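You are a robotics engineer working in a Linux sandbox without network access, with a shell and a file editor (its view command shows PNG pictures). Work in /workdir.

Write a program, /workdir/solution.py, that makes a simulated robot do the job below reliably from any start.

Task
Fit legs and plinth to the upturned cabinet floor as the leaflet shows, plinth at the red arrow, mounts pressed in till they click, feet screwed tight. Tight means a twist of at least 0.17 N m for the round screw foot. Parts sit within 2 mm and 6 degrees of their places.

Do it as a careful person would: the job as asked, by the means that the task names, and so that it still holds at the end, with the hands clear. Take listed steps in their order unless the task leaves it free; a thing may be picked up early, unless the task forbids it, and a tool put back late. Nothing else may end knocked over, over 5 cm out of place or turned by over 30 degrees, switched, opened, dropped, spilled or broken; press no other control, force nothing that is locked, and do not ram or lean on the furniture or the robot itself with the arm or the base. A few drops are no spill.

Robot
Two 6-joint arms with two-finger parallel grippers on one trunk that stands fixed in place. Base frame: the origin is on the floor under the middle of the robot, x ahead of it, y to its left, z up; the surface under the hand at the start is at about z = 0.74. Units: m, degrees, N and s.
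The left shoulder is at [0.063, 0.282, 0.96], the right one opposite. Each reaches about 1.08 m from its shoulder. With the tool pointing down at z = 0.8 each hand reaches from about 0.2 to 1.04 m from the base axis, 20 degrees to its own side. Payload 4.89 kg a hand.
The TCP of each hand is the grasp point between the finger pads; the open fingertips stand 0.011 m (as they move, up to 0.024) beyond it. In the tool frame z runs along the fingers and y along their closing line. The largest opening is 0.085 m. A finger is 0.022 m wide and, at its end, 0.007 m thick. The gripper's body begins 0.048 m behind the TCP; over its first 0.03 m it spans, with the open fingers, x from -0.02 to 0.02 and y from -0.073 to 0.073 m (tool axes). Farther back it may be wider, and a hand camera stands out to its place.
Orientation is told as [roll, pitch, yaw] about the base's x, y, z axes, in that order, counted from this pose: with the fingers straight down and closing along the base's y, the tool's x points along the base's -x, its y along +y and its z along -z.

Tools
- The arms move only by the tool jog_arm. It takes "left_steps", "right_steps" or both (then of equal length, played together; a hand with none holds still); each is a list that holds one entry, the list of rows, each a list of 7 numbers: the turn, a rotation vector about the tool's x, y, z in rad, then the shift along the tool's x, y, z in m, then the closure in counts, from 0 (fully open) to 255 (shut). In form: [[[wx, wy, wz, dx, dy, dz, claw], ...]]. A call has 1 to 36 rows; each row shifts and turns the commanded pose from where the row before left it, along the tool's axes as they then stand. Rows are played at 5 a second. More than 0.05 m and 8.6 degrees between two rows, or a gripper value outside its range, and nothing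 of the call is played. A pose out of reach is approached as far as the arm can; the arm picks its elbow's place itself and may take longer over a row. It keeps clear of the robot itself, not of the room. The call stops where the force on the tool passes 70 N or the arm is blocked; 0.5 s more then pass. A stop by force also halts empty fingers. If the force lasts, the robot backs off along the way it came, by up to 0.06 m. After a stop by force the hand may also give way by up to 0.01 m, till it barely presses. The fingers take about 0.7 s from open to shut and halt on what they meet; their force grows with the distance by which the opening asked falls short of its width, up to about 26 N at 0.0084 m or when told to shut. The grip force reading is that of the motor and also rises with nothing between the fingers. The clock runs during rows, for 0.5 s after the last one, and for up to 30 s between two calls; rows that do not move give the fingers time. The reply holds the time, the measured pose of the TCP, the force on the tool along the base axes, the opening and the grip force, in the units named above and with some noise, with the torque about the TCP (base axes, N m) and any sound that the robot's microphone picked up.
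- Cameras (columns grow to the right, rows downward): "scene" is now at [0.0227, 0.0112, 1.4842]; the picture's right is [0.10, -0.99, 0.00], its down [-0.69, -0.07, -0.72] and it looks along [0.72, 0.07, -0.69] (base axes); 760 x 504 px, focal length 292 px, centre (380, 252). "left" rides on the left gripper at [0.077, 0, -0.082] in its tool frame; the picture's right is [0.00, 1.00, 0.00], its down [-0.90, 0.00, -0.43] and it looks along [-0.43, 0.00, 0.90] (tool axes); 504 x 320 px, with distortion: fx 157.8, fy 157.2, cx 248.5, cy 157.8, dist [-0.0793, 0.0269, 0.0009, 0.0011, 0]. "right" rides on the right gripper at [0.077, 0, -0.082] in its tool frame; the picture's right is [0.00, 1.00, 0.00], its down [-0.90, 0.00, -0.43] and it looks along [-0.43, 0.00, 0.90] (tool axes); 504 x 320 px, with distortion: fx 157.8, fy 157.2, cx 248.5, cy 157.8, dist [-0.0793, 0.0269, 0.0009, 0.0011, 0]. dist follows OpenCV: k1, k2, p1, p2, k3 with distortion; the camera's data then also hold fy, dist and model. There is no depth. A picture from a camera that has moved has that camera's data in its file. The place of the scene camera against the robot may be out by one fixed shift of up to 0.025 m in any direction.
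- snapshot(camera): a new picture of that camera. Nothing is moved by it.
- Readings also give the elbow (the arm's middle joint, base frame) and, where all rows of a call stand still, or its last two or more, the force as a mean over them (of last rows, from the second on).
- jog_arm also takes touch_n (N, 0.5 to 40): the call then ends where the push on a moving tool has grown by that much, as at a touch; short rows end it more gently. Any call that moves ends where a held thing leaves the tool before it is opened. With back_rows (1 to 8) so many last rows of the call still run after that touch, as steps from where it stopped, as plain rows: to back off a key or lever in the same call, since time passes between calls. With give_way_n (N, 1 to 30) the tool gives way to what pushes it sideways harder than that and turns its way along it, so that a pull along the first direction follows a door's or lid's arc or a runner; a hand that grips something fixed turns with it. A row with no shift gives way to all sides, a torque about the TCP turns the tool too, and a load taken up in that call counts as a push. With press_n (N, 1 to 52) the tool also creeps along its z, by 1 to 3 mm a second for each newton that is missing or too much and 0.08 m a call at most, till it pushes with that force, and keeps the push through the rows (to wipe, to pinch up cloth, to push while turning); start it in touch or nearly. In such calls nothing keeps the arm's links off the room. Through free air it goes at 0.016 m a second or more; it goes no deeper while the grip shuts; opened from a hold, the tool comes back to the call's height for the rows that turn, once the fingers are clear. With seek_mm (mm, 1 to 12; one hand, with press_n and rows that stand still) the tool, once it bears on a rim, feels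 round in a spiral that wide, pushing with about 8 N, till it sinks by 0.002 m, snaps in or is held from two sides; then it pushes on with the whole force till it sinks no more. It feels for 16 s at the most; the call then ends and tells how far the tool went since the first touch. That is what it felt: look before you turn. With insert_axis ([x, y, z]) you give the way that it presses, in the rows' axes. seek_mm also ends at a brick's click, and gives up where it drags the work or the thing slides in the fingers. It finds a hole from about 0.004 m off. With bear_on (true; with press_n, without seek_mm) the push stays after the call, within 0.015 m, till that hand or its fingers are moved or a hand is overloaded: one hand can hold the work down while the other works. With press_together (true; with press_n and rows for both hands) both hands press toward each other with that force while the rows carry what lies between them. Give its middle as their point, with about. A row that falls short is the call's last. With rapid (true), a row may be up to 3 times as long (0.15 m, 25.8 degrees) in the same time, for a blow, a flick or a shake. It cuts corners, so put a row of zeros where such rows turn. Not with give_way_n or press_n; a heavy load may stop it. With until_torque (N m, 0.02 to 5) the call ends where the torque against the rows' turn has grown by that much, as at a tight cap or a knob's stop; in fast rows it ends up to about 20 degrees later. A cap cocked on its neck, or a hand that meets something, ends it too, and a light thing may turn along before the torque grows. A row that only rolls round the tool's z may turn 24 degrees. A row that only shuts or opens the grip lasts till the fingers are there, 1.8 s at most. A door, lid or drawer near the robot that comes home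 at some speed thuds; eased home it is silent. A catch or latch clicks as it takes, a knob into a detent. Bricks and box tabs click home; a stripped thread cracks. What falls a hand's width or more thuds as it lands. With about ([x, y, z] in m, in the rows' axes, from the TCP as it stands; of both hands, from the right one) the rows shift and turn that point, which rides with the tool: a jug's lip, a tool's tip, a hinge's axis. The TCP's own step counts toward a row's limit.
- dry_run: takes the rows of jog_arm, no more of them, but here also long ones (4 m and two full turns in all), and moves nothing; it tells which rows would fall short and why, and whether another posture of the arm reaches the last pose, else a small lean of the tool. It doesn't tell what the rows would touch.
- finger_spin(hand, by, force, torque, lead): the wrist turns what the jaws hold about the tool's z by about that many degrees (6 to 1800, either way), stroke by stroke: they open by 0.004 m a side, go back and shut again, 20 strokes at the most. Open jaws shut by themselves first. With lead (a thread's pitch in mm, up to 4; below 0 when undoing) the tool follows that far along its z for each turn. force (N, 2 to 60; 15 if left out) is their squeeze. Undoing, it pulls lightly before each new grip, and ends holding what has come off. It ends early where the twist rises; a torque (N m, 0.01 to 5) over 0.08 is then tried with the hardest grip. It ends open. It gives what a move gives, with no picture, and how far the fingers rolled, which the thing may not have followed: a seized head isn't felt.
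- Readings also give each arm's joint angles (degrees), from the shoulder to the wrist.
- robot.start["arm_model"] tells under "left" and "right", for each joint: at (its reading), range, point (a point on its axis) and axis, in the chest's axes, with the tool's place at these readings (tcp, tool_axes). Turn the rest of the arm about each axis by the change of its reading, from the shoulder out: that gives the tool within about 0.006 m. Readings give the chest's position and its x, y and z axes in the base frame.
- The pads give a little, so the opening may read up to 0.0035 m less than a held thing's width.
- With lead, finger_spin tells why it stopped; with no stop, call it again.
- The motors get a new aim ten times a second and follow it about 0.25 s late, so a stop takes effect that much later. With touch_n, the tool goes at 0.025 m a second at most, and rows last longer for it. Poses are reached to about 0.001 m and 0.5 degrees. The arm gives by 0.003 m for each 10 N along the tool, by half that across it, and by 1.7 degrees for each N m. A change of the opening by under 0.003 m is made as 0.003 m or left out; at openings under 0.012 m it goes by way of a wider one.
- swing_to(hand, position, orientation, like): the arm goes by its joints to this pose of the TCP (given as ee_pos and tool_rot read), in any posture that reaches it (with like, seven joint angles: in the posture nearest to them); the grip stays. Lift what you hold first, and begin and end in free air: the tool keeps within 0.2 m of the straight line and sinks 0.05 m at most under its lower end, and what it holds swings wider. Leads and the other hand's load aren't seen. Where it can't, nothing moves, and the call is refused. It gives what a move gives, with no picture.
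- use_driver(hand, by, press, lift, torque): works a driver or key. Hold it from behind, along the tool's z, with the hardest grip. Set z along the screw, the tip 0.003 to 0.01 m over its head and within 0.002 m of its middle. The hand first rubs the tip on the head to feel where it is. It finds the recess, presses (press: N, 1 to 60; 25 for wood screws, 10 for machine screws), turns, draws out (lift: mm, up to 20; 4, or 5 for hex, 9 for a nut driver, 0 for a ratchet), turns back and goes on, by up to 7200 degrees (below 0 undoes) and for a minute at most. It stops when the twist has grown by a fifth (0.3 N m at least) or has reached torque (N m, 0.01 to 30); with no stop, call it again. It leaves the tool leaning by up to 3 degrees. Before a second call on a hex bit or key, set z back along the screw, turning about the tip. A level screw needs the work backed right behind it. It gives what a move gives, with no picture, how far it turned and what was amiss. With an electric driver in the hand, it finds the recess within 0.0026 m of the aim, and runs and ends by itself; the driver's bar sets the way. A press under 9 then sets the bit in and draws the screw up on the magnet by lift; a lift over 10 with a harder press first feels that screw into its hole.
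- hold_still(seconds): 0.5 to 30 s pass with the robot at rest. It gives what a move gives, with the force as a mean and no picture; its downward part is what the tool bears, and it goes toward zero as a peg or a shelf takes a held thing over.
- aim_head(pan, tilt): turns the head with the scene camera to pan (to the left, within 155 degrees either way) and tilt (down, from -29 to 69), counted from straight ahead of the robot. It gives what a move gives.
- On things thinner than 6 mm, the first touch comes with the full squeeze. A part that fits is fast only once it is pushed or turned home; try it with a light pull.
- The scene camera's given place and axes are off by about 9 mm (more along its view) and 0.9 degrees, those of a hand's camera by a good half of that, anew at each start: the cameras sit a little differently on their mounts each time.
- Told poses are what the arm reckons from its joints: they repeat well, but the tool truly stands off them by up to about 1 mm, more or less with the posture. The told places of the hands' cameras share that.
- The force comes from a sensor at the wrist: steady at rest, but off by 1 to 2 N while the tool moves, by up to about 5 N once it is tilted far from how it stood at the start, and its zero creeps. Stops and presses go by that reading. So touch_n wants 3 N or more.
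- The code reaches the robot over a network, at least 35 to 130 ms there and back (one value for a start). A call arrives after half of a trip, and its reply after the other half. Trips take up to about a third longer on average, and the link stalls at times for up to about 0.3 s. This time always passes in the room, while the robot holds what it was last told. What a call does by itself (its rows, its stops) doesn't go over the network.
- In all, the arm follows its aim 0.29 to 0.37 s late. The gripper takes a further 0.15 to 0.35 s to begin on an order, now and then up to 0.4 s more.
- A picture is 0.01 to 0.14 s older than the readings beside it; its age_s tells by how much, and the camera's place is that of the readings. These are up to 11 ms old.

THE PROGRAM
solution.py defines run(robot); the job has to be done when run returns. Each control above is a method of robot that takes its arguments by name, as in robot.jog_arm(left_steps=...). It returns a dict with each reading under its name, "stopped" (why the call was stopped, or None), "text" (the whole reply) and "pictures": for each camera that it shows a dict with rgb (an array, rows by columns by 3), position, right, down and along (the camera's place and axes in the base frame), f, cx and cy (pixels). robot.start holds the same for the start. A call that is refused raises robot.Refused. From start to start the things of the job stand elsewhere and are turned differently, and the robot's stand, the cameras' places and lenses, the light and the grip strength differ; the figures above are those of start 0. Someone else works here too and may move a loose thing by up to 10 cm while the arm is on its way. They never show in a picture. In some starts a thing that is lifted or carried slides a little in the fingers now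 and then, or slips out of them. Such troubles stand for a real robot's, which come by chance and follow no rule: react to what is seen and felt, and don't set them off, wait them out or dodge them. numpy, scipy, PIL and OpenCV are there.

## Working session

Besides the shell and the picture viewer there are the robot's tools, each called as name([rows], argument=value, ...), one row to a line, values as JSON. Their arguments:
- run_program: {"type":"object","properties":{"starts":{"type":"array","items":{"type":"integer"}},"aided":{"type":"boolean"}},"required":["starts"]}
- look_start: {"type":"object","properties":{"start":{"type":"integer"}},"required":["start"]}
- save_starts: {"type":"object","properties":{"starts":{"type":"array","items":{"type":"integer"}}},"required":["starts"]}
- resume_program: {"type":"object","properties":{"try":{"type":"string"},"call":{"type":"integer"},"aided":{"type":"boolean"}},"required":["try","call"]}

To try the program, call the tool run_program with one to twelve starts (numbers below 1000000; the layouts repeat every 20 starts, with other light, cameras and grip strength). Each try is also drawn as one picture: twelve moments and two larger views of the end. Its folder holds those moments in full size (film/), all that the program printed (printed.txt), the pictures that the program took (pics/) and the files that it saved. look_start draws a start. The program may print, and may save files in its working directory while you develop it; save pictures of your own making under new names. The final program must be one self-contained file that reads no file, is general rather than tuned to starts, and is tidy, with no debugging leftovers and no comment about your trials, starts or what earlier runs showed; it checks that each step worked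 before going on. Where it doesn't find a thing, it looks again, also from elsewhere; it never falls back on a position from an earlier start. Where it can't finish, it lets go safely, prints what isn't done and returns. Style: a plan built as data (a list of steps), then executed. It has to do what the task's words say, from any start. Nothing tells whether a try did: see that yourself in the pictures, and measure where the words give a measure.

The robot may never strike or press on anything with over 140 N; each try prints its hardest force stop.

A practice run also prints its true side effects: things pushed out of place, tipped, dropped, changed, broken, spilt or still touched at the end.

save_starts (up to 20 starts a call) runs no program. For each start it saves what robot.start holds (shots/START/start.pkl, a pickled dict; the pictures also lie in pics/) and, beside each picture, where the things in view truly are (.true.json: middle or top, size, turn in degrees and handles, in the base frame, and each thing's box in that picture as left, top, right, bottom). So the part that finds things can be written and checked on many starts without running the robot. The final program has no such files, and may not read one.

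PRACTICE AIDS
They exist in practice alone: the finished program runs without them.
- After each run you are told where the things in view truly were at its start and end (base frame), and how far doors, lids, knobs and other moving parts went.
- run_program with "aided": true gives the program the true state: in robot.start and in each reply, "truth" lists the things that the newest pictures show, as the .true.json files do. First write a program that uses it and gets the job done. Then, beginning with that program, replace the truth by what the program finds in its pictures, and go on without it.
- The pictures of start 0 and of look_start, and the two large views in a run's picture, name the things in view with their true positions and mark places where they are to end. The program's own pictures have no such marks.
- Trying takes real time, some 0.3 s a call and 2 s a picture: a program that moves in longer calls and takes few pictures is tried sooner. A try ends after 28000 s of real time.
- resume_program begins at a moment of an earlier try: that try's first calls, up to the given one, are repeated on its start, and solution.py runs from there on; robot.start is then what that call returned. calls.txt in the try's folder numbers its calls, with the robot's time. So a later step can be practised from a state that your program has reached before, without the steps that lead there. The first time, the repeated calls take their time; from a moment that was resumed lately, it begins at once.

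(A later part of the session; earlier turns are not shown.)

```bash
cd /workdir; cat dev/m0_head.py dev/m4_arm.py; cat dev/debug.py dev/x_drop.py dev/build.py
```

```text
"""Fits mounts, legs, catches, feet, plinth and vent to the upturned cabinet floor.

Poses are 4 x 4 matrices in metres; shapes are given in millimetres.
"""
import collections
import functools
import itertools

import cv2
import numpy as np
from scipy import ndimage
from scipy.optimize import linear_sum_assignment
from scipy.spatial.distance import cdist
from scipy.spatial.transform import Rotation

cv2.setNumThreads(1)

MM = 0.001
TABLE_Z = 0.74
FLOOR_Z = TABLE_Z + 0.02
UP = np.array([0.0, 0.0, 1.0])
norm = np.linalg.norm
inv = np.linalg.inv


class Trouble(Exception):
    """A step did not work out."""


# ---------------------------------------------------------------- geometry

def shift(x=0.0, y=0.0, z=0.0):
    T = np.eye(4)
    T[:3, 3] = x, y, z
    return T


def twist(rotvec):
    T = np.eye(4)
    T[:3, :3] = cv2.Rodrigues(np.asarray(rotvec, float))[0]
    return T


def turn(axis, degrees):
    return twist(np.eye(3)["xyz".index(axis)] * np.radians(degrees))


def rotvec_of(T):
    return Rotation.from_matrix(T[:3, :3]).as_rotvec()


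def apply(T, points):
    return points @ T[:3, :3].T + T[:3, 3]


def placed(T, position):
    """The orientation of T at another position."""
    T = T.copy()
    T[:3, 3] = position
    return T


def unit(v):
    return v / (norm(v, axis=-1, keepdims=True) + 1e-12)


def angle(a, b):
    return np.degrees(np.arccos(np.clip(unit(a) @ unit(b), -1, 1)))


def apart(A, B):
    """Distance in metres and angle in degrees between two poses."""
    cosine = ((A[:3, :3] * B[:3, :3]).sum() - 1) / 2
    return norm(A[:3, 3] - B[:3, 3]), np.degrees(np.arccos(np.clip(cosine, -1, 1)))


def between(A, B, fraction):
    T = A @ twist(rotvec_of(inv(A) @ B) * fraction)
    return placed(T, A[:3, 3] + (B[:3, 3] - A[:3, 3]) * fraction)


def lifted(poses, height):
    return shift(z=height) @ poses


def backed(tools, distance):
    """The tool poses drawn back along their fingers."""
    return tools @ shift(z=-distance)


def heading(T):
    return np.degrees(np.arctan2(T[1, 0], T[0, 0]))

# -------------------------------------------------------------------- arms

OPEN = 0.085
EMPTY = 0.007
CAMERA = np.array([0.077, 0, -0.082])
DOWN = np.diag([-1.0, 1, -1, 1])


@functools.lru_cache(None)
def hand_balls(gap):
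    """Balls (x, y, z, radius) in the tool frame that fill the fingers, the gripper and its camera."""
    half, tip = gap / 2 / MM, fingertip(gap) / MM
    finger = [(x, half + 3.5, tip - z, 3.5) for x in (-7.8, -2.6, 2.6, 7.8) for z in (3.2, 8, 13, 18)]
    finger += [(x, half + 6.5, tip - z, 6.5) for x in (-5.5, 5.5) for z in (24, 32)]
    finger += [(x, half + 15, tip - 44, 13) for x in (-4, 4)]
    finger += [(x, (half + 15) * (1 - f) + 45 * f, (tip - 44) * (1 - f) - 80 * f, 16) for x in (-4, 4) for f in (0.4, 0.9)]
    finger += [(-7, 18, -63, 15), (7, 18, -63, 15), (0, 22, -95, 32), (88, 12, -102, 23), (-45, 12, -98, 19), (-45, 12, -122, 19)]
    balls = np.vstack([finger, np.multiply(finger, (1, -1, 1, 1)), [
        (0, 0, -68, 20), (0, 0, -100, 39), (0, 0, -135, 42), (0, 0, -175, 45),
        (58, 0, -120, 18)]])
    return balls * MM


class Balls:
    """An obstacle made of balls."""

    def __init__(self, middles, radii):
        self.middles, self.radii = middles, radii
        self.bounds = (middles - radii[:, None]).min(0), (middles + radii[:, None]).max(0)

    def distance(self, points):
        return (cdist(points, self.middles) - self.radii).min(1)


def rotations(axis, angles):
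    return Rotation.from_rotvec(np.outer(angles, axis)).as_matrix()


def swing(axis, a, b):
    """The angles about an axis from directions a to directions b."""
    return np.arctan2(np.cross(a, b) @ axis, (a * b).sum(-1) - (a @ axis) * (b @ axis))


class Arm:
    """One arm: its kinematics, its readings, its plain moves and its camera."""

    def __init__(self, robot, side):
        self.robot, self.side, self.sign = robot, side, 1 if side == "left" else -1
        model, chest, joints = robot.start["arm_model"][side], robot.start["chest position"], [0, 1, 3, 4, 5, 6]
        self.at, self.limits = np.radians(model["at"])[joints], np.radians(model["range"])[joints]
        self.limits += np.radians([(5, -5), (5, -5), (8, -12), (8, -8), (200, -20), (4, -4)])
        self.points, self.axes = np.add(model["point"], chest)[joints], unit(np.array(model["axis"])[joints])
        self.rest = np.eye(4)
        self.rest[:3, :3] = Rotation.from_matrix(np.transpose(model["tool_axes"])).as_matrix()
        self.rest[:3, 3] = np.add(model["tcp"], chest)
        self.hand_length = (self.rest[:3, 3] - self.points[4]) @ self.rest[:3, 2]
        self.offset, self.white, self.bias = np.zeros(6), np.ones(3), np.zeros(3)
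        self.claw, self.heard = 0, ""
        self.part = self.grip = self.lost_at = None
        self.read(robot.start)
        self.aim = self.pose

    def forward(self, q):
        """Tool poses for rows of joint angles, with the places of the joints."""
        R, t, joints = np.eye(3)[None], np.zeros((len(q), 3)), []
        for point, axis, angles in zip(self.points, self.axes, (q - self.at).T):
            joints.append(R @ point + t)
            R = R @ rotations(axis, angles)
            t = joints[-1] - R @ point
        tools = np.tile(np.eye(4), (len(q), 1, 1))
        tools[:, :3, :3], tools[:, :3, 3] = R, t
        return tools @ self.rest, np.stack(joints, 1)

    def inverse(self, tools):
        """Joint angles for tool poses, in the posture of the start, and which of the poses are within reach."""
        P, A, (x0, _, z0, tcp) = self.points, self.axes, self.rest[:3].T

        def undo(axis, angles, *vectors):
            return [(rotations(axis, -angles) @ v[..., None])[..., 0] for v in vectors]

        def flat(v):
            return v - np.multiply.outer(v @ A[1], A[1])

        wrist0 = tcp - self.hand_length * z0
        x, z, wrist = tools[:, :3, 0], tools[:, :3, 2], tools[:, :3, 3] - self.hand_length * tools[:, :3, 2] - P[0]
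        aside = (wrist0 - P[0]) @ A[1]
        ahead = np.sqrt(np.maximum(norm(wrist[:, :2], axis=1) ** 2 - aside ** 2, 0))
        pan = swing(A[0], np.outer(ahead, unit(flat(wrist0 - P[0]) * (1, 1, 0))) + aside * A[1], wrist)
        x, z, wrist = undo(A[0], pan, x, z, wrist)
        link = unit(np.cross(A[1], z)) * np.sign(np.cross(A[1], z0) @ A[4])
        span = flat(wrist + P[0] - (wrist0 - P[4]) @ A[4] * link - P[1])
        upper, fore = flat(P[2] - P[1]), flat(P[3] - P[2])
        cosine = ((span ** 2).sum(1) - upper @ upper - fore @ fore) / (2 * norm(upper) * norm(fore))
        elbow = np.sign(swing(A[1], upper, fore)) * np.arccos(np.clip(cosine, -1, 1)) - swing(A[1], upper, fore)
        lift = swing(A[1], upper + rotations(A[1], elbow) @ fore, span)
        pitch = swing(A[1], A[4], link)
        x, z = undo(A[1], pitch, x, z)
        yaw = swing(A[4], z0, z)
        roll = swing(A[5], x0, *undo(A[4], yaw, x))
        q = self.at + np.column_stack([pan, lift, elbow * (A[2] @ A[1]), (pitch - lift - elbow) * (A[3] @ A[1]), yaw, roll])
        middle = self.limits.mean(1)
        q = (q - middle + np.pi) % (2 * np.pi) + middle - np.pi
        return q, ((q > self.limits[:, 0]) & (q < self.limits[:, 1])).all(1)

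    def reaches(self, tool):
        return self.inverse(tool[None])[1][0]

    def balls(self, q, gaps, loaded=False):
        """For rows of joint angles: the middles of balls that fill the hand, wrist and forearm, and their radii.

        With loaded, points on the part that the hand holds come along.
        """
        tools, joints = self.forward(q)
        hand = np.array([hand_balls(round(gap, 3)) for gap in np.broadcast_to(gaps, len(q))])
        if loaded and self.part:
            load = apply(self.grip, self.part.shape.points[::len(self.part.shape.points) // 90 + 1])
            hand = np.concatenate([hand, np.tile(np.pad(load, ((0, 0), (0, 1))), (len(q), 1, 1))], 1)
        wrist = tools[:, :3, 3] - self.hand_length * tools[:, :3, 2]
        links = [a + (b - a) * f for a, b, fractions in (
            (wrist, joints[:, 4], (0, 0.5, 1, 1.15)), (joints[:, 4], joints[:, 3], (0.4, 0.8, 1.1)),
            (joints[:, 3], joints[:, 2], (0.15, 0.3, 0.45, 0.6))) for f in fractions]
        middles = hand[..., :3] @ tools[:, :3, :3].transpose(0, 2, 1) + tools[:, None, :3, 3]
        return np.concatenate([middles, np.stack(links, 1)], 1), np.r_[hand[0, :, 3], np.full(len(links), 0.058)]

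    def body(self):
        """The arm as it stands, with what it holds."""
        middles, radii = self.balls(self.inverse(self.pose[None])[0], self.gap, True)
        return Balls(middles[0], radii)

    def read(self, reply):
        def value(name):
            return np.array(reply[f"{self.side}_{name}"], float)

        turned = twist(Rotation.from_euler("xyz", value("tool_rot"), True).as_rotvec())
        self.pose = placed(turned @ DOWN, value("ee_pos") - self.bias)
        self.force, self.torque, self.gap = value("contact_force"), value("torque"), float(value("finger_gap"))
        self.heard += str(reply.get("heard", ""))
        return reply

    def play(self, poses, **options):
        """Moves the tool through poses that lie a row apart; returns why it was stopped, if it was."""
        steps = [inv(a) @ b for a, b in zip([self.aim, *poses], poses)]
        rows = [[*map(float, rotvec_of(step)), *map(float, step[:3, 3]), self.claw] for step in steps]
        for first in range(0, len(rows), 36):
            reply = self.read(self.robot.jog_arm(**{f"{self.side}_steps": [rows[first:first + 36]]}, **options))
            self.aim = self.pose if reply["stopped"] or "press_n" in options else poses[min(first + 36, len(rows)) - 1]
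            if self.part and (self.gap < EMPTY or "left the tool" in str(reply["stopped"])):
                self.settle(1.5)
                raise Trouble(f"something fell from the {self.part.shape.name}")
            if reply["stopped"]:
                return reply["stopped"]
        return None

    def line(self, goal, stride=0.02, **options):
        """Moves the tool straight to a pose, by at most stride in a row."""
        distance, degrees = apart(self.aim, goal)
        count = int(max(distance / stride, degrees / 5)) + 1
        return self.play([between(self.aim, goal, (k + 1) / count) for k in range(count)], **options)

    def push(self, way, force, stride=5 * MM):
        """Shifts the tool until it meets that force; returns how far it fell short."""
        goal = shift(*way) @ self.aim
        return (goal - self.pose)[:3, 3] @ unit(way) if self.line(goal, stride, touch_n=force) else 0.0

    def trim(self, goal, tolerance=0.3 * MM):
        """Brings the tool to within tolerance (and as many degrees as mm) of a pose close by, in free air."""
        for _ in range(4):
            if apart(self.pose, self.aim)[0] > 2 * MM:
                self.settle()
            distance, degrees = apart(self.pose, goal)
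            if max(distance, degrees * MM) < tolerance:
                return
            self.aim = self.pose
            if self.line(goal, 5 * MM, touch_n=9):
                break
        if apart(self.pose, goal)[0] > tolerance + 2 * MM:
            raise Trouble("the arm did not get to its place")

    def turning_pace(self):
        """The degrees in a row by which the tool can be turned about an upright line."""
        return 18 if angle(self.aim[:3, 2], -UP) < 4 else 8

    def twist(self, axis):
        """The torque on the tool about the upright line through that point."""
        return (self.torque + np.cross(self.pose[:3, 3] - axis, self.force))[2]

    def settle(self, seconds=0.5):
        """Takes readings at rest, and notes where a part was lost."""
        self.read(self.robot.hold_still(seconds=seconds))
        if self.part and self.gap < EMPTY:
            name, self.part, self.lost_at = self.part.shape.name, None, self.pose[:3, 3]
            raise Trouble(f"the {name} slipped out of the fingers")

    def fingers(self, gap):
        """Opens the fingers to about that gap, letting go, or shuts them for a gap of 0."""
        self.claw, self.part = int(np.interp(gap, (0, OPEN), (255, 0))), None
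        self.play([self.aim])

    def look(self, holder=None, error=None):
        """A view from the hand's camera; with a holder, it is set in the tool frame of that arm."""
        (holder or self).settle()
        picture = self.robot.snapshot(camera=self.side)["pictures"][self.side]
        hands = [(shift(*self.bias) @ arm.pose, arm.gap) for arm in {self, holder or self}]
        frame = (inv(holder.pose) if holder else np.eye(4)) @ shift(*-self.bias)
        return View(picture, self.offset, self.white, hands, frame, error)

# ======================= development hooks (not part of the final program)
import pickle, time, traceback, sys, warnings; warnings.simplefilter('ignore')
from PIL import Image
np.set_printoptions(suppress=True, linewidth=200, precision=1)
LOG = open('log.txt', 'w', buffering=1); STATE = dict(calls=0, t=0, truth=[], depth=0, pic=0, last={})
def log(*a): print('%4d %6.1f' % (STATE['calls'], STATE['t']), '  ' * STATE['depth'], *a, file=LOG)
def pp(T): return '%s %s' % (np.round(T[:3, 3] * 1e3, 1), np.round(Rotation.from_matrix(T[:3, :3]).as_euler('xyz', degrees=True), 1))
class Spy:
    def __init__(s, robot): s.r = robot; s.start = robot.start; s.Refused = robot.Refused; s.last = robot.start
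    def __getattr__(s, name):
        def f(**k):
            STATE['calls'] += 1
            rep = getattr(s.r, name)(**k); STATE['t'] = rep.get('t', STATE['t'])
            if name == 'snapshot':
                STATE['truth'] = rep.get('truth', [])
            s.last = rep
            extra = [l for l in rep['text'].split('\n') if not l.startswith(('left_', 'right_', 't:', 'chest', 'head ', 'left joints', 'right joints'))]
            extra = [l for l in extra if 'as much as was asked' not in l and 'torque grew' not in l]
            if name != 'snapshot' and extra: log('>>', name, {a: b for a, b in k.items() if 'steps' not in a}, extra)
            return rep
        return f
def crop(view, parts, tag, w=130, size=390):
    c = np.round(view.project(parts[0].middle)); w = 260 if parts[0].shape in (PLINTH, FLOOR) else 180 if parts[0].shape is VENT else w; sc = size / w
    if parts[0].shape in (PLINTH, FLOOR): c = np.clip(c, (130, 130), (374, 190))
    x0, y0 = c - w / 2
    im = cv2.warpAffine(view.picture['rgb'], np.array([[sc, 0, -x0 * sc], [0, sc, -y0 * sc]], float), (size, size), flags=cv2.INTER_CUBIC)
    im = (255 * (im / 255.) ** .75).astype(np.uint8)
    for p, col in zip(parts, ((255, 0, 255), (0, 255, 255))):
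        e = visible(p.shape, p.pose, view, [q for q in parts if q is not p])[0]
        for q in (view.project(apply(p.pose, p.shape.points[e])) - (x0, y0)) * sc: cv2.circle(im, (int(round(q[0])), int(round(q[1]))), 1, col, -1)
    im = im[::-1, ::-1].copy(); cv2.putText(im, '%d %s' % (STATE['calls'], tag), (3, 16), 0, .55, (255, 255, 0), 2)
    return im
def shot(views, parts, tag, w=130):
    Image.fromarray(np.hstack([crop(v, parts, tag, w) for v in views])).save('dbg_%04d_%s.jpg' % (STATE['calls'], tag.split()[0]), quality=88)
def true_of(part):
    T = [t for t in STATE['truth'] if t['name'].endswith(part.shape.name)]
    if not T: return ''
    t = min(T, key=lambda t: norm(part.middle - t['centre']))
    return 'err %s tilt %.1f/%s yaw %.0f/%s' % ((part.middle - t['centre']) * 1e3, angle(part.pose[:3, 2], UP), t.get('tilt'), heading(part.pose), t.get('yaw'))
def hook(cls, name, before=None, after=None):
    f = getattr(cls, name)
    def g(self, *a, **k):
        ctx = before(self, *a, **k) if before else None
        STATE['depth'] += 1
        try: r = f(self, *a, **k)
        except Trouble as e:
            if not getattr(e, 'told', 0):
                log('!!', name, e); e.told = 1; STATE[str(e)] = STATE.get(str(e), 0) + 1
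                if STATE[str(e)] > (1 if 'to be found' in str(e) else 5): raise SystemError('given up')
            raise
        finally: STATE['depth'] -= 1
        if after: after(self, r, ctx, *a, **k)
        return r
    setattr(cls, name, g)
_match, _look = match, Arm.look
def match(shape, pose, views, others=()):
    s = _match(shape, pose, views, others); STATE['last'] = dict(part=Part(shape, pose, s), views=views); return s
def look(self, *a):
    v = STATE['view'] = _look(self, *a); v.call = STATE['calls']; v.side = self.side; v.truth = STATE['truth']; return v
Arm.look = look
def dump(job):
    S = dict(arms=[{k: v for k, v in vars(a).items() if k not in ('robot', 'part')} | dict(held=a.part and (a.part.shape.name, a.part.score)) for a in job.arms],
             floor=job.bench.floor.pose, boards=[(p.shape.name if p.shape is LEAFLET else TRAYS.index(p.shape), p.pose) for p in job.bench.boards],
             loose=[(p.shape.name, p.pose, p.score) for p in job.bench.loose], fitted=[(p.shape.name, p.pose) for p in job.bench.fitted], t=STATE['t'])
    pickle.dump(S, open('state_%04d.pkl' % STATE['calls'], 'wb'))
def restore(robot, path):
    S = pickle.load(open(path, 'rb')); SH = {s.shape.name: s.shape for s in PLAN} | dict(leaflet=LEAFLET) | dict(enumerate(TRAYS))
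    _init, Arm.__init__ = Arm.__init__, lambda *a: None
    job = Job(robot, PLAN); Arm.__init__ = _init
    for a, d in zip(job.arms, S['arms']):
        a.lost_at = None; vars(a).update(d); a.robot = robot; a.part = d['held'] and Part(SH[d['held'][0]], np.eye(4), d['held'][1])
        if a.bias.ndim == 2: a.bias = (a.bias @ S['floor'] - S['floor'])[:3, 3]
    b = job.bench = Bench(job.arms, S['floor']); b.boards = [Part(SH[n], p) for n, p in S['boards']]
    b.loose = [Part(SH[n], p, s) for n, p, s in S['loose']]; b.fitted = [Part(SH[n], p) for n, p in S['fitted']]
    STATE['calls'] = int(path[-8:-4]); return job
def record(**k):
    with open('rec.pkl', 'ab') as f: pickle.dump(dict(call=STATE['calls'], truth=STATE['truth'], **k), f)
def meta(v): return dict(hands=v.hands, frame=v.frame, told=v.told, pose=v.pose, white=v.white, call=v.call, side=v.side, shared=v.error is not None, truth=v.truth)
def things(job, but=None): return [(TRAYS.index(p.shape) if p.shape in TRAYS else p.shape.name, p.pose) for p in job.bench.things(but)]
def fmt(a): return 'F %s T %s gap %.1f' % (a.force, np.array2string(a.torque, precision=2), a.gap * 1e3)
def gauged(s, r, c, arm):
    L = STATE['last']; sh = arm.part.shape
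    log('gauge %.2f' % L['part'].score, pp(placed(arm.grip @ inv(c), apply(arm.grip, sh.middle) - apply(c, sh.middle))), 'bias', L['views'][1].error * 1e3, 'gap %.1f' % (arm.gap * 1e3), 'z %.0f' % (arm.pose[2, 3] * 1e3), true_of(Part(sh, shift(*arm.bias) @ arm.pose @ arm.grip)))
    shot(L['views'], [L['part']], 'gauge', 110); record(kind='gauge', shape=sh.name, nominal=c, grip=arm.grip, views=[meta(v) for v in L['views']], tool=shift(*arm.bias) @ arm.pose)
def sighted(s, r, c, arm, step, goal):
    L = STATE['last']; held = Part(step.shape, arm.pose @ arm.grip)
    log('seat %.2f' % L['part'].score, 'floor', (r[0] - goal)[:3, 3] * 1e3, '%.1f' % heading(r[0] @ inv(goal)), 'host', (r[1] - r[0])[:3, 3] * 1e3, '%.1f' % heading(r[1] @ inv(r[0])), 'tool', arm.side, pp(arm.pose @ DOWN), true_of(Part(step.shape, shift(*arm.bias) @ held.pose)))
    shot([STATE['view']], [L['part'], held], 'seat'); record(kind='seat', shape=step.shape.name, view=meta(STATE['view']), goal=r[0], target=r[1], held=held.pose, things=things(s), floor=c)
hook(Job, 'fit', lambda s, step, seats: (dump(s), log('FIT', step.shape.name, len(seats), 'setbacks', s.setbacks)))
def updated(s, r, c, regions):
    T = {t['name'] + str(np.round(t['centre'], 2)): t for views, _, _ in regions for v in views for t in getattr(v, 'truth', [])}.values()
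    known = s.bench.loose + s.bench.fitted + s.held()
    log('update', 'missing', [m.name for m in s.missing()], 'new', [(p.shape.name, round(float(p.score), 2), *map(int, p.middle * 1e3)) for p in s.bench.loose if p not in c], 'gone', [(p.shape.name, *map(int, p.middle * 1e3)) for p in c if p not in s.bench.loose],
        'UNSEEN', [(t['name'].split()[-1], np.array(t['centre']) * 1e3, t.get('tilt'), t.get('yaw')) for t in T if t['name'].split()[-1] in [x.shape.name for x in PLAN] and not any(t['name'].endswith(p.shape.name) and norm(p.middle - t['centre']) < .012 for p in known)])
    record(kind='update', things=things(s), before=[(p.shape.name, p.pose, p.score) for p in c], regions=[([meta(v) for v in views if hasattr(v, 'call')], centre, reach) for views, centre, reach in regions])
hook(Job, 'update', lambda s, regions: list(s.bench.loose), updated)
hook(Job, 'take_stock', None, lambda s, r, c: log('stock', pp(s.bench.floor.pose), [(a.bias * 1e3, a.offset[:3] * 1e3) for a in s.arms], [(round(float(p.score), 2), pp(p.pose)) for p in s.bench.boards]))
hook(Job, 'choose', None, lambda s, r, c, *a: log('choose', r[2].side, pp(r[0].pose), '%.2f' % r[0].score, r[1]))
hook(Job, 'inspect', lambda s, arm, part: part.pose, lambda s, r, c, arm, part: (log('inspect %.2f' % part.score, pp(part.pose), 'moved %.1f' % (norm(apply(c, part.shape.middle) - part.middle) * 1e3), true_of(part)), shot(r, [part], 'inspect'), record(kind='inspect', shape=part.shape.name, before=c, after=part.pose, views=[meta(v) for v in r], things=things(s, part))))
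hook(Job, 'best_grasp', None, lambda s, r, c, arm, part, *a: log('grasp', pp(GRASPS[part.shape].tools[r[0]] @ DOWN), 'tool', pp(r[1] @ DOWN), 'gap %.0f' % (r[2] * 1e3)))
hook(Job, 'take', lambda s, arm, tool, w: log('take, last match %.2f' % STATE['last']['part'].score, true_of(STATE['last']['part'])), lambda s, r, c, arm, tool, w: log('took', pp(inv(tool) @ arm.pose), fmt(arm), 'want %.1f' % (w * 1e3)))
hook(Job, 'gauge', lambda s, arm: arm.grip, gauged)
hook(Job, 'sight_seat', lambda s, *a: s.bench.floor.pose, sighted)
hook(Arm, 'push', None, lambda a, r, c, way, force, *x: (r or a.part and 'target' in STATE) and log('push', way * 1e3, force, 'short %.1f' % (r * 1e3), fmt(a), pp(inv(STATE['target']) @ a.pose @ a.grip) if a.part and 'target' in STATE else ''))
def confirmed(s, r, c, step, arm, part, seat):
    L = STATE['last']; log('confirm %.2f' % L['part'].score, len(L['views']), pp(inv(placed(part.pose, s.seat_pose(seat)[:3, 3])) @ L['part'].pose), true_of(Part(part.shape, shift(*arm.bias) @ L['part'].pose))); shot(L['views'], [L['part']], 'confirm')
hook(Job, 'confirm', None, confirmed)
hook(Job, 'stroke', lambda s, arm, *a: (arm.force, STATE.update(tw=[])), lambda s, r, c, arm, at, span, free: log('stroke', arm.side, 'span %d free %.0f turned %.0f' % (span, free, r), 'F0', c[0], fmt(arm), 'twist %.2f' % _twist(arm, s.placed.part.middle), 'lean %.0f' % angle(arm.pose[:3, 2], -UP), ' '.join('%.2f' % t for t in STATE['tw'])))
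_twist = Arm.twist
hook(Arm, 'twist', None, lambda a, r, c, *x: STATE['tw'].append(r))
hook(Job, 'follow_floor', lambda s, *a: s.bench.floor.pose, lambda s, r, c, views, rough: (not r or len(views) > 1 or s.placed) and log('follow', r, len(views), '%.2f' % STATE['last']['part'].score, pp(placed(s.bench.floor.pose @ inv(c), (s.bench.floor.pose - c)[:3, 3]))))
for _n in ('hand_over', 'put_down', 'recover', 'search', 'survey', 'screw', 'press_mounts', 'true_up'):
    if hasattr(Job, _n): hook(Job, _n, lambda s, *a, _n=_n: log(_n.upper()))
_best_fit = best_fit
def best_fit(shape, poses, views, others=(), slack=(9, 9, 9, 20, 20, 20)):
    r = _best_fit(shape, poses, views, others, slack); STATE['last'] = dict(part=r, views=views)
    if shape is PLINTH and slack[4] == 0.1:
        f = next((t for t in STATE['truth'] if 'floor' in t['name']), None)
        log('plinth %.2f' % r.score, len(views), pp(inv(poses[0]) @ r.pose), 'middle', (apply(inv(poses[0]) @ r.pose, PLINTH.middle) - PLINTH.middle) * 1e3,
            'truth', f and [(t['name'][-6:], apply(inv(shift(*f['centre']) @ turn('z', f['yaw'])), np.array(t['centre'])) * 1e3, t['tilt']) for t in STATE['truth'] if t['name'].endswith(('plinth', 'vent'))])
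        record(kind='true', shape='plinth', nominal=poses[0], seen=r.pose, views=[meta(v) for v in views], things=[(TRAYS.index(p.shape) if p.shape in TRAYS else p.shape.name, p.pose) for p in others])
    return r
_settle = Arm.settle
def settle(a, *x):
    _settle(a, *x); STATE['rest'] = (STATE.get('rest', [0]) + [a.force[2]])[-2:]
Arm.settle = settle
hook(Job, 'fetch', None, lambda s, r, c, step, seats: log('load %s %.2f' % (step.shape.name, STATE['rest'][0] - STATE['rest'][1])))
hook(Bench, 'travel'); hook(Job, 'carry');
#EXPERIMENT
hook(Job, 'insert', lambda s, arm, step, target: STATE.update(target=target), lambda s, r, c, *a: (log('inserted'), STATE.pop('target')))
_run = run
def run(robot):
    t0 = time.time(); robot = Spy(robot)
    try:
        if RESUME:
            import os
            job = restore(robot, '/workdir/runs/' + next(r for r in RESUME.split(',') if r.split('/')[0].split('_')[1] == os.getcwd().split('_')[-1])); n = 0
            for step in PLAN:
                seats = [s for s in step.seats if not any(p.shape is step.shape and norm((p.pose - job.seat_pose(s))[:3, 3]) < .01 for p in job.bench.fitted)]
                while seats and n < LIMIT:
                    seats.remove(job.persist(job.fit, step, seats)); print(step.shape.name, 'fitted'); n += 1
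            job.stand_back()
        else: _run(robot)
    except Exception: log(traceback.format_exc()); print(traceback.format_exc()[-700:])
    log('END wall %.0f' % (time.time() - t0))
import os
_rng = np.random.default_rng(int(os.getcwd().split('runs/')[-1].replace('_start', '')))
DROPS = dict(plinth=[1, .4], vent=[1, .15], mount=[1, .15], leg=[1, .15], catch=[1, .25], foot=[2, .15])
FAR = 0.9
_travel = Bench.travel
def travel(self, arm, goal, tolerance=3 * MM):
    d = arm.part and DROPS[arm.part.shape.name]
    if d and d[0] and _rng.random() < d[1] and (found := self.route(arm, goal)) and len(found[0]) > 3:
        d[0] -= 1; part, g = arm.part, arm.gap
        arm.play(found[0][:_rng.integers(len(found[0]) // 3 + 1, int(len(found[0]) * FAR) + 2)]); arm.settle()
        log('INJECT', part.shape.name, pp(arm.pose @ arm.grip))
        arm.fingers(min(g + 0.025, OPEN)); arm.settle(1); arm.push(UP * 0.02, 9); arm.fingers(0); arm.part = part; arm.settle()
    return _travel(self, arm, goal, tolerance)
Bench.travel = travel
import glob,sys,re,os
src=''.join(open(f).read().strip('\n')+'\n\n\n' for f in sorted(glob.glob('/workdir/dev/m[0-9]_*.py'))).rstrip('\n')+'\n'
if sys.argv[1]=='debug':
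    src+='\nRESUME, LIMIT = %r, %s\n'%(sys.argv[2] if len(sys.argv)>2 else None, sys.argv[3] if len(sys.argv)>3 else 99)+open('/workdir/dev/debug.py').read().replace('#EXPERIMENT',open(os.environ['EXP']).read() if 'EXP' in os.environ else '')
open('/workdir/solution.py','w').write(src); compile(src,'solution.py','exec'); print(src.count('\n'),'lines')
```

```bash
cd /workdir; for s in 147 148 159; do echo == $s; grep -n '!!\|INJECT' runs/023_start$s/log.txt | cut -c1-220; done
```

```text
== 147
91: 402  700.9      INJECT leg [814.7  81.5 913.1] [ 0.3  0.1 -0.5]
93: 407  708.3      !! carry the leg slipped out of the fingers
110: 488  836.0          !! travel the leg slipped out of the fingers
151: 681 1143.2      INJECT catch [679.2 -62.9 883.9] [  1.   10.5 -91.5]
153: 686 1150.8      !! carry the catch slipped out of the fingers
212: 945 1594.6        INJECT foot [755.6 -75.7 899.4] [-44.6   4.    8.4]
213: 950 1602.3        !! gauge the foot slipped out of the fingers
278:1287 2271.5        INJECT foot [755.2  41.7 927.5] [  25.5   43.6 -120.9]
280:1292 2279.1        !! gauge the foot slipped out of the fingers
315:1441 2563.2      INJECT plinth [ 761.  -252.3  888.8] [ -0.3   0.2 -92.7]
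317:1446 2570.4      !! carry the plinth slipped out of the fingers
352:1624 2862.0        INJECT vent [833.3 149.8 895.9] [ -80.6  -11.3 -120.1]
353:1629 2869.4        !! gauge the vent slipped out of the fingers
== 148
23: 143  238.0        INJECT mount [786.7 -99.  895.1] [-13.8  41.5  73.5]
25: 148  245.7        !! gauge the mount slipped out of the fingers
103: 477  797.7      INJECT leg [721.  77. 895.] [ 10.4 -12.   52.9]
104: 482  805.2      !! carry the leg slipped out of the fingers
129: 616 1004.4      !! fetch the leg is no longer where it was
158: 764 1229.3      INJECT catch [736.7  83.7 890.5] [ 17.9   8.5 -20.1]
159: 769 1237.0      !! carry the catch slipped out of the fingers
220:1097 1786.2        INJECT foot [823.9  83.4 892.2] [-25.8   6.6  27.4]
222:1102 1793.7        !! gauge the foot slipped out of the fingers
260:1301 2213.0        !! take the fingers did not get round the part
294:1453 2487.9        !! take the fingers did not get round the part
305:1506 2561.4        !! take the fingers did not get round the part
316:1556 2636.3        !! take the fingers did not get round the part
327:1612 2713.3        !! take the fingers did not get round the part
340:1752 2898.0        !! take the fingers did not get round the part
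== 159
25: 157  255.9      INJECT mount [920.5  46.8 878.5] [ -10.5    8.9 -179.5]
27: 162  263.2      !! carry the mount slipped out of the fingers
56: 285  474.2      !! carry the mount has to be taken another way
87: 440  719.4      !! insert the arm did not get to its place
99: 497  822.1      !! insert the mount does not go in
108: 538  896.8      !! carry the mount has to be taken another way
151: 731 1201.9      INJECT leg [804.3 -50.5 881.7] [ 3.9 -1.8 12.5]
152: 736 1209.4      !! carry the leg slipped out of the fingers
165: 790 1289.2          !! travel the leg slipped out of the fingers
173: 835 1356.6        !! best_grasp the leg cannot be got at
183: 956 1539.0        !! best_grasp the leg cannot be got at
206:1127 1788.8        !! best_grasp the leg cannot be got at
214:1178 1868.6        !! best_grasp the leg cannot be got at
224:1300 2063.9        !! best_grasp the leg cannot be got at
232:1349 2131.8        !! best_grasp the leg cannot be got at
```

```bash
cd /workdir; sed -n 205,380p runs/023_start147/log.txt | grep -v 'stroke' | cut -c1-330
```

```text
 921 1551.9  FIT foot 3 setbacks 0
 921 1551.9      choose left [693.4 419.4 772.9] [-2.1  0.8 -0.6] 0.60 (-98, 92, 89.3)
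 929 1567.9      inspect 0.54 [693.1 419.6 774.2] [-0.   0.1 -0. ] moved 1.3 err [-0.9  0.6  0.9] tilt 0.1/2 yaw -0/-72.0
 929 1567.9      grasp [ 0.   0.  14.9] [  0.   0. -90.] tool [693.1 419.6 789.1] [ -0.    0.1 -10. ] gap 62
 935 1575.8      take, last match 0.57 err [-1.   0.7  0.9] tilt 0.9/2 yaw -0/-72.0
 941 1584.7      took [-0.3 -0.2 -0.3] [-0.1  0.3 -0.3] F [-0.8 -0.2  3.1] T [ 0.05 -0.1  -0.01] gap 50.8 want 50.8
 943 1588.3    load foot 0.70
 945 1594.6        INJECT foot [755.6 -75.7 899.4] [-44.6   4.    8.4]
 950 1602.3        !! gauge the foot slipped out of the fingers
 950 1602.3  RECOVER
 973 1630.0    follow True 5 0.88 [ 0.1 -1.2  0. ] [0.  0.  0.4]
 973 1630.0    SEARCH
 988 1652.9      update missing [] new [('foot', 0.73, 760, -115, 779)] gone [] UNSEEN []
 988 1652.9  FIT foot 3 setbacks 1
 988 1652.9      choose right [ 760.9 -116.   773. ] [179.    0.2  -1.4] 0.73 (-98, 92, 89.3)
 995 1669.4      inspect 0.66 [ 761.5 -116.2  772.7] [180.    0.1  -0.1] moved 0.7 err [-0.5  0.8  1. ] tilt 179.9/180 yaw -0/67.0
 995 1669.4      grasp [  0.    3.7 -28.9] [180. -15.  90.] tool [ 759.1 -119.1  801.7] [  -0.    14.9 -130.1] gap 28
 999 1677.9      take, last match 0.65 err [-0.3  1.2  1.2] tilt 179.1/180 yaw -1/67.0
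1002 1683.5      took [-0.4  0.7  0.2] [-0.1  0.1  0.1] F [ 0.4  0.9 -1. ] T [-0.13  0.01  0.01] gap 17.3 want 17.2
1004 1687.1    load foot 1.00
1020 1716.6      gauge 0.52 [-0.1 -0.3  0.8] [-0.5 -0.1  1.4] bias [-0.1  0.4  1.1] gap 17.3 z 914 err [-0.6  0.1 -0.2] tilt 128.1/128 yaw 114/160.0
1020 1716.6      HAND_OVER
1027 1735.9        take, last match 0.52 err [-697.3 -323.3 -743.3] tilt 15.1/3 yaw 52/25.0
1033 1745.8        took [ 0.2  0.5 -1.5] [-0.4  0.1 -0.3] F [ 0.8  0.4 -1.8] T [-0.45 -0.12 -0.32] gap 51.1 want 50.8
1050 1776.8      gauge 0.59 [-0.3  0.  -0.2] [ 2.9  3.5 -0.3] bias [0.1 0.5 0.4] gap 50.8 z 913 err [0.5 0.  0.9] tilt 50.0/51 yaw -69/-127.0
1053 1785.9    seat 0.68 floor [0.1 0.2 0. ] -0.1 host [-0.4  0.1  0. ] -0.4 tool left [826.7  73.6 936.1] [  3.  -18.2  79.3] err [-0.7 -1.6  1.5] tilt 0.3/4 yaw 170/113.0
1058 1793.6      push [ -0.   -0.  -25.6] 8 short 21.6 F [-0.9  0.   1.2] T [-0.02 -0.14 -0.12] gap 50.0 [-0.2 -0.5 24. ] [-0.3 -0.1  0. ]
1059 1798.4      >> jog_arm {'press_n': 9, 'seek_mm': 5, 'insert_axis': [0.32226569523051113, -0.05119366829997268, 0.9452640001626993]} ['the left tool went since the first touch: [0.0018, -0.002, -0.0096]', 'stopped in row 2 (left hand): it sank and bears again, or is held from two sides; the commanded pose is now the measured
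1060 1800.3      push [ -0.   -0.  -13.2] 10 short 13.1 F [-1.1  0.   1.4] T [-0.12 -0.18 -0.13] gap 50.0 [-2.6  1.4 14. ] [ 0.7  1.  -0.1]
1061 1802.2      push [ -0.  -0. -13.] 10 short 13.0 F [-1.   0.6  1.4] T [-0.11 -0.18 -0.12] gap 50.0 [-2.5  1.8 14.1] [ 0.5  1.1 -0.2]
1061 1802.2    inserted
1065 1807.7    confirm 0.45 1 [ 0.3  0.5 13. ] [ 0.5  0.3 -0.4] err [-1.  -0.5  1. ] tilt 0.6/0 yaw 170/113.0
1065 1807.7    SCREW
1069 1813.3      follow True 1 0.64 [-0.3 -0.2  0. ] [0.  0.  0.1]
1069 1813.3      take, last match 0.64 err [-0.8  0.7  0. ] tilt 0.0/0 yaw -90/-90.0
1075 1822.2      took [-0.2  0.1 -0.2] [ 0.3 -0.   0. ] F [-0.5  0.   0.5] T [ 0.01 -0.08 -0.06] gap 50.4 want 50.8
1149 2016.9  FIT foot 2 setbacks 0
1149 2016.9      choose left [694.2 323.3 773.5] [   0.5   -0.5 -135. ] 0.58 (-98, -78, 89.3)
1156 2028.4      inspect 0.53 [694.  323.5 774.3] [-0.   0.1 -0.1] moved 0.9 err [-1.   0.5  1. ] tilt 0.1/3 yaw -0/25.0
1156 2028.4      grasp [ 0.   0.  14.9] [  0.   0. -90.] tool [694.  323.5 789.3] [ -0.    0.1 -10.1] gap 62
1161 2035.8      take, last match 0.57 err [-1.1  0.5  1.1] tilt 0.8/3 yaw -0/25.0
1167 2044.5      took [ 0.2 -0.8 -0.1] [-0.  -0.1  0.1] F [-0.9  0.2  0.6] T [-0.02 -0.1  -0.06] gap 50.4 want 50.8
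1169 2048.1    load foot 0.60
1183 2069.1      gauge 0.58 [-2.2  0.1  1.6] [ 2.1 -4.4 -0.9] bias [-0.9  0.9 -0.3] gap 50.4 z 913 err [ 0.4 -1.5  0.4] tilt 47.9/48 yaw -176/-156.0
1187 2080.9    seat 0.36 floor [-0.5  0.1  0. ] 0.1 host [-0.2 -0.4  0. ] -0.5 tool left [656.9  77.3 937.9] [  1.9   4.7 149.3] err [ 0.2 -0.3 -1.1] tilt 0.4/2 yaw 160/-176.0
1192 2090.3      push [ -0.   -0.  -25.6] 8 short 9.8 F [-0.1 -0.2  1.3] T [ 0.12 -0.05 -0.03] gap 50.4 [ 0.   0.5 12.1] [-0.4 -0.   0.2]
1192 2090.3    inserted
1196 2095.6    confirm 0.51 1 [-0.6  0.2 12.3] [-0.2 -2.8  0.2] err [-1.4  0.3  0.3] tilt 2.8/0 yaw 160/-176.0
1196 2095.6    SCREW
1200 2100.0      follow True 1 0.83 [ 0.  -0.2  0. ] [0. 0. 0.]
1200 2100.0      take, last match 0.83 err [-1.2  0.7  0. ] tilt 0.0/0 yaw -90/-90.0
1206 2109.1      took [-0.1 -0.1 -0.4] [ 0.1  0.3 -0.5] F [-0.6 -0.2  0.2] T [ 0.06 -0.09 -0.04] gap 50.0 want 50.8
1259 2223.0  FIT foot 1 setbacks 0
1259 2223.0      choose right [ 741.9 -500.2  760.9] [55.5 -2.8 -1.7] 0.58 (98, -78, 89.3)
1268 2237.3      inspect 0.66 [ 742.9 -499.5  760.5] [53.7 -3.  -2.3] moved 1.3 err [ -83.7 -376.4  -86.2] tilt 53.7/0 yaw -2/99.0
1268 2237.3      grasp [ 0.   6.3 12.3] [  0. -45. -90.] tool [ 742.  -505.6  772.9] [  3.    8.7 -91.9] gap 62
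1275 2247.3      take, last match 0.56 err [ -83.8 -376.3  -86.3] tilt 53.5/0 yaw -2/99.0
1282 2257.2      took [-0.4 -0.1 -0.3] [-0.2 -0.1  0.3] F [ 0.6  0.9 -1.4] T [-0.11  0.08  0.  ] gap 50.8 want 50.8
1284 2260.8    load foot 0.90
1287 2271.5        INJECT foot [755.2  41.7 927.5] [  25.5   43.6 -120.9]
1288 2273.0        >> jog_arm {} ['heard: thud']
1292 2279.1        !! gauge the foot slipped out of the fingers
1292 2279.1  RECOVER
1310 2304.7    follow True 5 0.81 [0.3 0.1 0. ] [ 0.   0.  -0.3]
1310 2304.7    SEARCH
1325 2325.9      update missing [] new [('foot', 0.71, 768, -39, 776)] gone [] UNSEEN []
1325 2325.9  FIT foot 1 setbacks 1
1325 2325.9      choose right [766.5 -43.4 780.7] [ 51.6   0.8 -30.2] 0.71 (98, -78, 89.3)
1333 2348.1      inspect 0.69 [766.8 -43.3 780.1] [ 51.   -0.1 -30.1] moved 0.7 err [-57.8  78.9 -66.8] tilt 51.0/0 yaw -30/99.0
1333 2348.1      grasp [ 0.  -7.  18.1] [  0.  30. -90.] tool [759.7 -50.7 796.6] [-16.3 -18.5  78.2] gap 62
1338 2358.8      take, last match 0.72 err [-57.6  78.8 -67.1] tilt 50.9/0 yaw -30/99.0
1344 2368.6      took [ 0.2 -0.5 -0.1] [ 0.3 -0.2  0. ] F [-0.6  1.4 -1.1] T [-0.11 -0.17 -0.08] gap 50.4 want 50.8
1346 2372.2    load foot 1.00
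1361 2393.3      gauge 0.55 [-0.7 -0.3  0.1] [-0.6 -1.8  1.2] bias [-0.5  0.9 -0. ] gap 50.4 z 916 err [-45.    9.4  56.9] tilt 57.1/0 yaw -144/111.0
1364 2401.4    seat 0.00 floor [0.  0.7 0. ] -0.0 host [0. 0. 0.] 0.0 tool right [ 648.9 -119.   939.2] [  -0.1   31.9 -178.8] err [-170.6   -0.9   71.9] tilt 0.2/0 yaw 70/99.0
1366 2408.1      push [ -0.   -0.  -25.8] 8 short 9.4 F [-0.6  0.5  0.9] T [-0.2  -0.14 -0.06] gap 50.4 [-0.2 -0.2 11.5] [-0.1 -0.  -0. ]
1366 2408.1    inserted
1370 2413.6    confirm 0.60 1 [-0.3 -0.9 12.8] [ 0.2 -0.1 -0.1] err [-170.    -0.4   13.1] tilt 0.2/0 yaw 70/99.0
1370 2413.6    SCREW
1374 2418.7      follow True 1 0.82 [ 0.2 -0.9  0. ] [ 0.   0.  -0.1]
1374 2418.7      take, last match 0.82 err [-0.7  0.6 -0. ] tilt 0.0/0 yaw -90/-90.0
1377 2424.9      took [ 0.2  0.2 -0.6] [-0.1 -0.2  0.1] F [ 0.4  0.7 -1.8] T [-0.09  0.09  0.01] gap 50.4 want 50.8
1420 2530.9  FIT plinth 1 setbacks 0
1420 2530.9      choose right [ 825.  -339.4  748.7] [  0.2  -0.2 -93.9] 0.63 (0, -126, 0)
1427 2540.1      inspect 0.66 [ 824.3 -338.1  749.1] [ -0.1   0.1 -93.9] moved 1.2 err [-1.2  0.5 -0. ] tilt 0.1/0 yaw -94/-94.0
1427 2540.1      grasp [ 0.   0.  52.4] [  0.   0. 180.] tool [ 824.4 -338.2  801.5] [ 0.1 -0.1 86.1] gap 27
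1431 2547.7      take, last match 0.68 err [-0.5  0.5 -2.1] tilt 0.3/0 yaw -94/-94.0
1437 2555.9      took [-0.1  0.9 -0.2] [-0.2  0.3 -0.3] F [ 0.9  0.9 -1.7] T [-0.13  0.12 -0.01] gap 16.0 want 16.0
1439 2559.5    load plinth 3.40
1441 2563.2      INJECT plinth [ 761.  -252.3  888.8] [ -0.3   0.2 -92.7]
1442 2564.5      >> jog_arm {} ['heard: thud']
1446 2570.4      !! carry the plinth slipped out of the fingers
1446 2570.4  RECOVER
1466 2595.9    follow True 5 0.83 [-0.3  0.1  0. ] [0. 0. 0.]
1466 2595.9    SEARCH
1479 2612.5      update missing [] new [('plinth', 0.71, 804, -275, 787)] gone [] UNSEEN []
1479 2612.5  FIT plinth 1 setbacks 1
1479 2612.5      choose right [ 758.7 -280.9  770.5] [-65.1   5.7 -81.4] 0.71 (0, -126, 0)
1486 2642.1      inspect 0.73 [ 758.8 -280.7  770.6] [-64.9   5.9 -81.3] moved 0.3 err [-1.4  0.6  0.3] tilt 65.0/65 yaw -81/-81.0
1486 2642.1      grasp [-38.2 -14.1  27. ] [ 90.   0. -30.] tool [ 771.6 -242.8  798.7] [ 26.9 -21.2 -94.5] gap 65
1491 2649.5      take, last match 0.74 err [-1.3  0.6  0.1] tilt 65.0/65 yaw -81/-81.0
1497 2658.1      took [ 0.1 -0.  -0.4] [0.1 0.  0.1] F [-1.3 -0.5  0.8] T [ 0.05 -0.08  0.08] gap 54.0 want 54.0
1499 2661.7    load plinth 3.30
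1513 2684.5      gauge 0.78 [-0.4  0.6  0.9] [-0.1  0.1  0. ] bias [0.2 0.5 0.7] gap 54.0 z 983 err [-1.  -0.3 -0.6] tilt 139.9/140 yaw 156/156.0
1513 2684.5      HAND_OVER
1518 2700.4        take, last match 0.78 err [-685.2  -73.5 -907. ] tilt 90.1/140 yaw 180/156.0
1524 2708.3        took [ 0.5  0.5 -0.3] [-0.3 -0.  -0.1] F [ 0.7 -1.5 -0.7] T [-0.18  0.09 -0.06] gap 16.0 want 16.0
1541 2737.1      gauge 0.72 [-0.5 -0.2  0.2] [ 0.   0.5 -0. ] bias [ 0.5 -0.2 -0. ] gap 16.0 z 1004 err [-0.1  0.5  0.5] tilt 40.3/40 yaw -160/-160.0
1545 2743.6    seat 0.60 floor [-0.7 -0.4  0. ] 0.3 host [0. 0. 0.] 0.0 tool left [608.5 -20.1 885.3] [ 0.  -0.2 89.9] err [0.1 0.4 0.4] tilt 0.3/0 yaw -90/-90.0
1551 2755.7      push [ -0.   -0.  -33.7] 4 short 7.7 F [-0.4 -0.8 -2.2] T [ 0.11 -0.11 -0.07] gap 16.0 [0.3 0.2 1. ] [ 0.  -0.4  0.1]
1551 2755.7    inserted
1555 2761.3    confirm 0.67 1 [-0.9 -1.3  0.1] [-0.3  0.1 -0. ] err [-1.3  0.4 -0.1] tilt 0.3/0 yaw -90/-90.0
1555 2761.3    TRUE_UP
1571 2782.8      follow True 5 0.80 [ 0.6 -0.4  0. ] [0.  0.  0.1]
1571 2782.8      plinth 0.91 5 [-0.9 -1.6  0.5] [-0.2 -0.1 -0. ] middle [-1.  -1.4  0.5] truth [('plinth', array([  -1., -123.,   59.]), 0), ('h vent', array([-320.,  160.,    1.]), 90)]
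1573 2787.2      take, last match 0.91 err [-1.1  0.   0.4] tilt 0.2/0 yaw -90/-90.0
1579 2795.3      took [-0.4  0.5 -0.8] [ 0.3 -0.3 -0. ] F [-1.6 -0.7  0. ] T [ 0.03 -0.14 -0.06] gap 16.0 want 16.0
1598 2821.9      follow True 5 0.80 [ 0. -0.  0.] [ 0.  0. -0.]
1598 2821.9      plinth 0.92 5 [0.1 0.3 0.4] [-0.1 -0.1  0.1] middle [0.  0.4 0.4] truth [('plinth', array([  -0., -121.,   59.]), 0), ('h vent', array([-320.,  160.,    1.]), 90)]
1598 2821.9  FIT vent 1 setbacks 0
1598 2821.9      choose left [875.4 300.9 751.3] [-90.   -0.3 -95.1] 0.42 (0, -126, 54)
1607 2835.1      inspect 0.46 [876.5 301.3 749. ] [-89.4   0.7 -94.7] moved 2.4 err [ 0.4  0.8 -1.8] tilt 89.4/90 yaw -95/-95.0
1607 2835.1      grasp [-42.  -17.1  19. ] [ -90.    0. -180.] tool [900.  341.3 766.8] [ 4.4 -0.7 85.3] gap 64
1614 2845.6      take, last match 0.48 err [-0.5  0.7  0.2] tilt 90.0/90 yaw -95/-95.0
1620 2854.4      took [ 0.5 -0.8 -0. ] [ 0.2 -0.1 -0.1] F [-1.4  0.1 -0.1] T [-0.01 -0.22 -0.04] gap 50.8 want 50.0
1622 2858.0    load vent 1.10
1624 2862.0        INJECT vent [833.3 149.8 895.9] [ -80.6  -11.3 -120.1]
1629 2869.4        !! gauge the vent slipped out of the fingers
1629 2869.4  RECOVER
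1647 2891.9    follow True 5 0.79 [0.1 0.  0. ] [ 0.  0. -0.]
1647 2891.9    SEARCH
1660 2908.9      update missing [] new [('vent', 0.44, 915, 174, 756)] gone [] UNSEEN [('leg', array([744., -72., 780.]), 83, -94.0), ('foot', array([746., -37., 784.]), 83, -38.0)]
1660 2908.9  FIT vent 1 setbacks 1
1660 2908.9      choose left [915.5 193.6 756.3] [89.5  4.6 -1.3] 0.44 (0, -126, 54)
1667 2927.4      inspect 0.48 [915.2 194.1 756.9] [90.   4.6 -1.3] moved 0.7 err [-1.2  1.1  0.9] tilt 90.0/90 yaw -1/-1.0
1667 2927.4      grasp [ 42.  -13.1  19. ] [ -90.    0. -180.] tool [874.  176.  773.3] [-0.   4.6 -1.3] gap 61
1672 2934.2      take, last match 0.43 err [-1.2  1.1  0.8] tilt 90.0/90 yaw -1/-1.0
1678 2942.8      took [ 0.1 -0.1 -0.2] [ 0.  -0.1 -0.1] F [-0.7 -0.4  0.1] T [ 0.06 -0.07 -0.03] gap 50.0 want 50.0
1680 2946.4    load vent 1.10
1695 2967.6      gauge 0.44 [-1.   0.5 -0.1] [-0.2 -0.3  0.2] bias [ 0.1 -0.  -0.2] gap 49.7 z 938 err [0.3 0.9 1.2] tilt 140.2/140 yaw -160/-160.0
1695 2967.6      HAND_OVER
1700 2980.4        take, last match 0.44 err [-781.   158.5 -916. ] tilt 89.8/140 yaw -180/-160.0
1707 2989.8        took [-0.  -0.2  0.2] [-0.  -0.3  0.2] F [ 1.7  3.3 -4.4] T [-0.53  0.1   0.23] gap 22.0 want 21.8
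1725 3015.9      gauge 0.50 [ 0.2  0.6 -0.4] [0.  0.4 0.3] bias [-0.3  0.5  0.4] gap 22.0 z 944 err [ 0.2 -0.6 -0.4] tilt 40.0/40 yaw 179/180.0
1729 3026.2    seat 0.65 floor [-0.8 -0.2  0. ] -0.3 host [1.1 0.  0. ] -0.1 tool right [607.4 -21.1 954.6] [  0.1  -0.7 -89.7] err [0.3 0.5 0. ] tilt 0.3/0 yaw -90/-90.0
1735 3041.9      push [ -0.  -0. -65.] 4 short 7.3 F [ 1.6  0.5 -1.4] T [0.01 0.15 0.08] gap 22.0 [-0.1  0.5  0.4] [ 0.1 -0.1 -0.2]
1735 3041.9    inserted
1739 3047.1    confirm 0.49 1 [-0.3  1.3  0.8] [ 0.6 -0.4 -0.1] err [-0.4  1.   1. ] tilt 0.7/0 yaw -90/-90.0
1739 3047.1    TRUE_UP
1755 3068.5      follow True 5 0.78 [ 0.7  0.9 -0. ] [ 0.  0. -0.]
1755 3068.5      plinth 0.93 5 [0.2 0.4 0.3] [-0.1 -0.1  0. ] middle [0.1 0.5 0.3] truth [('plinth', array([  -0., -121.,   59.]), 0), ('h vent', array([   1., -126.,   83.]), 0)]
1757 3073.9  END wall 4589
```

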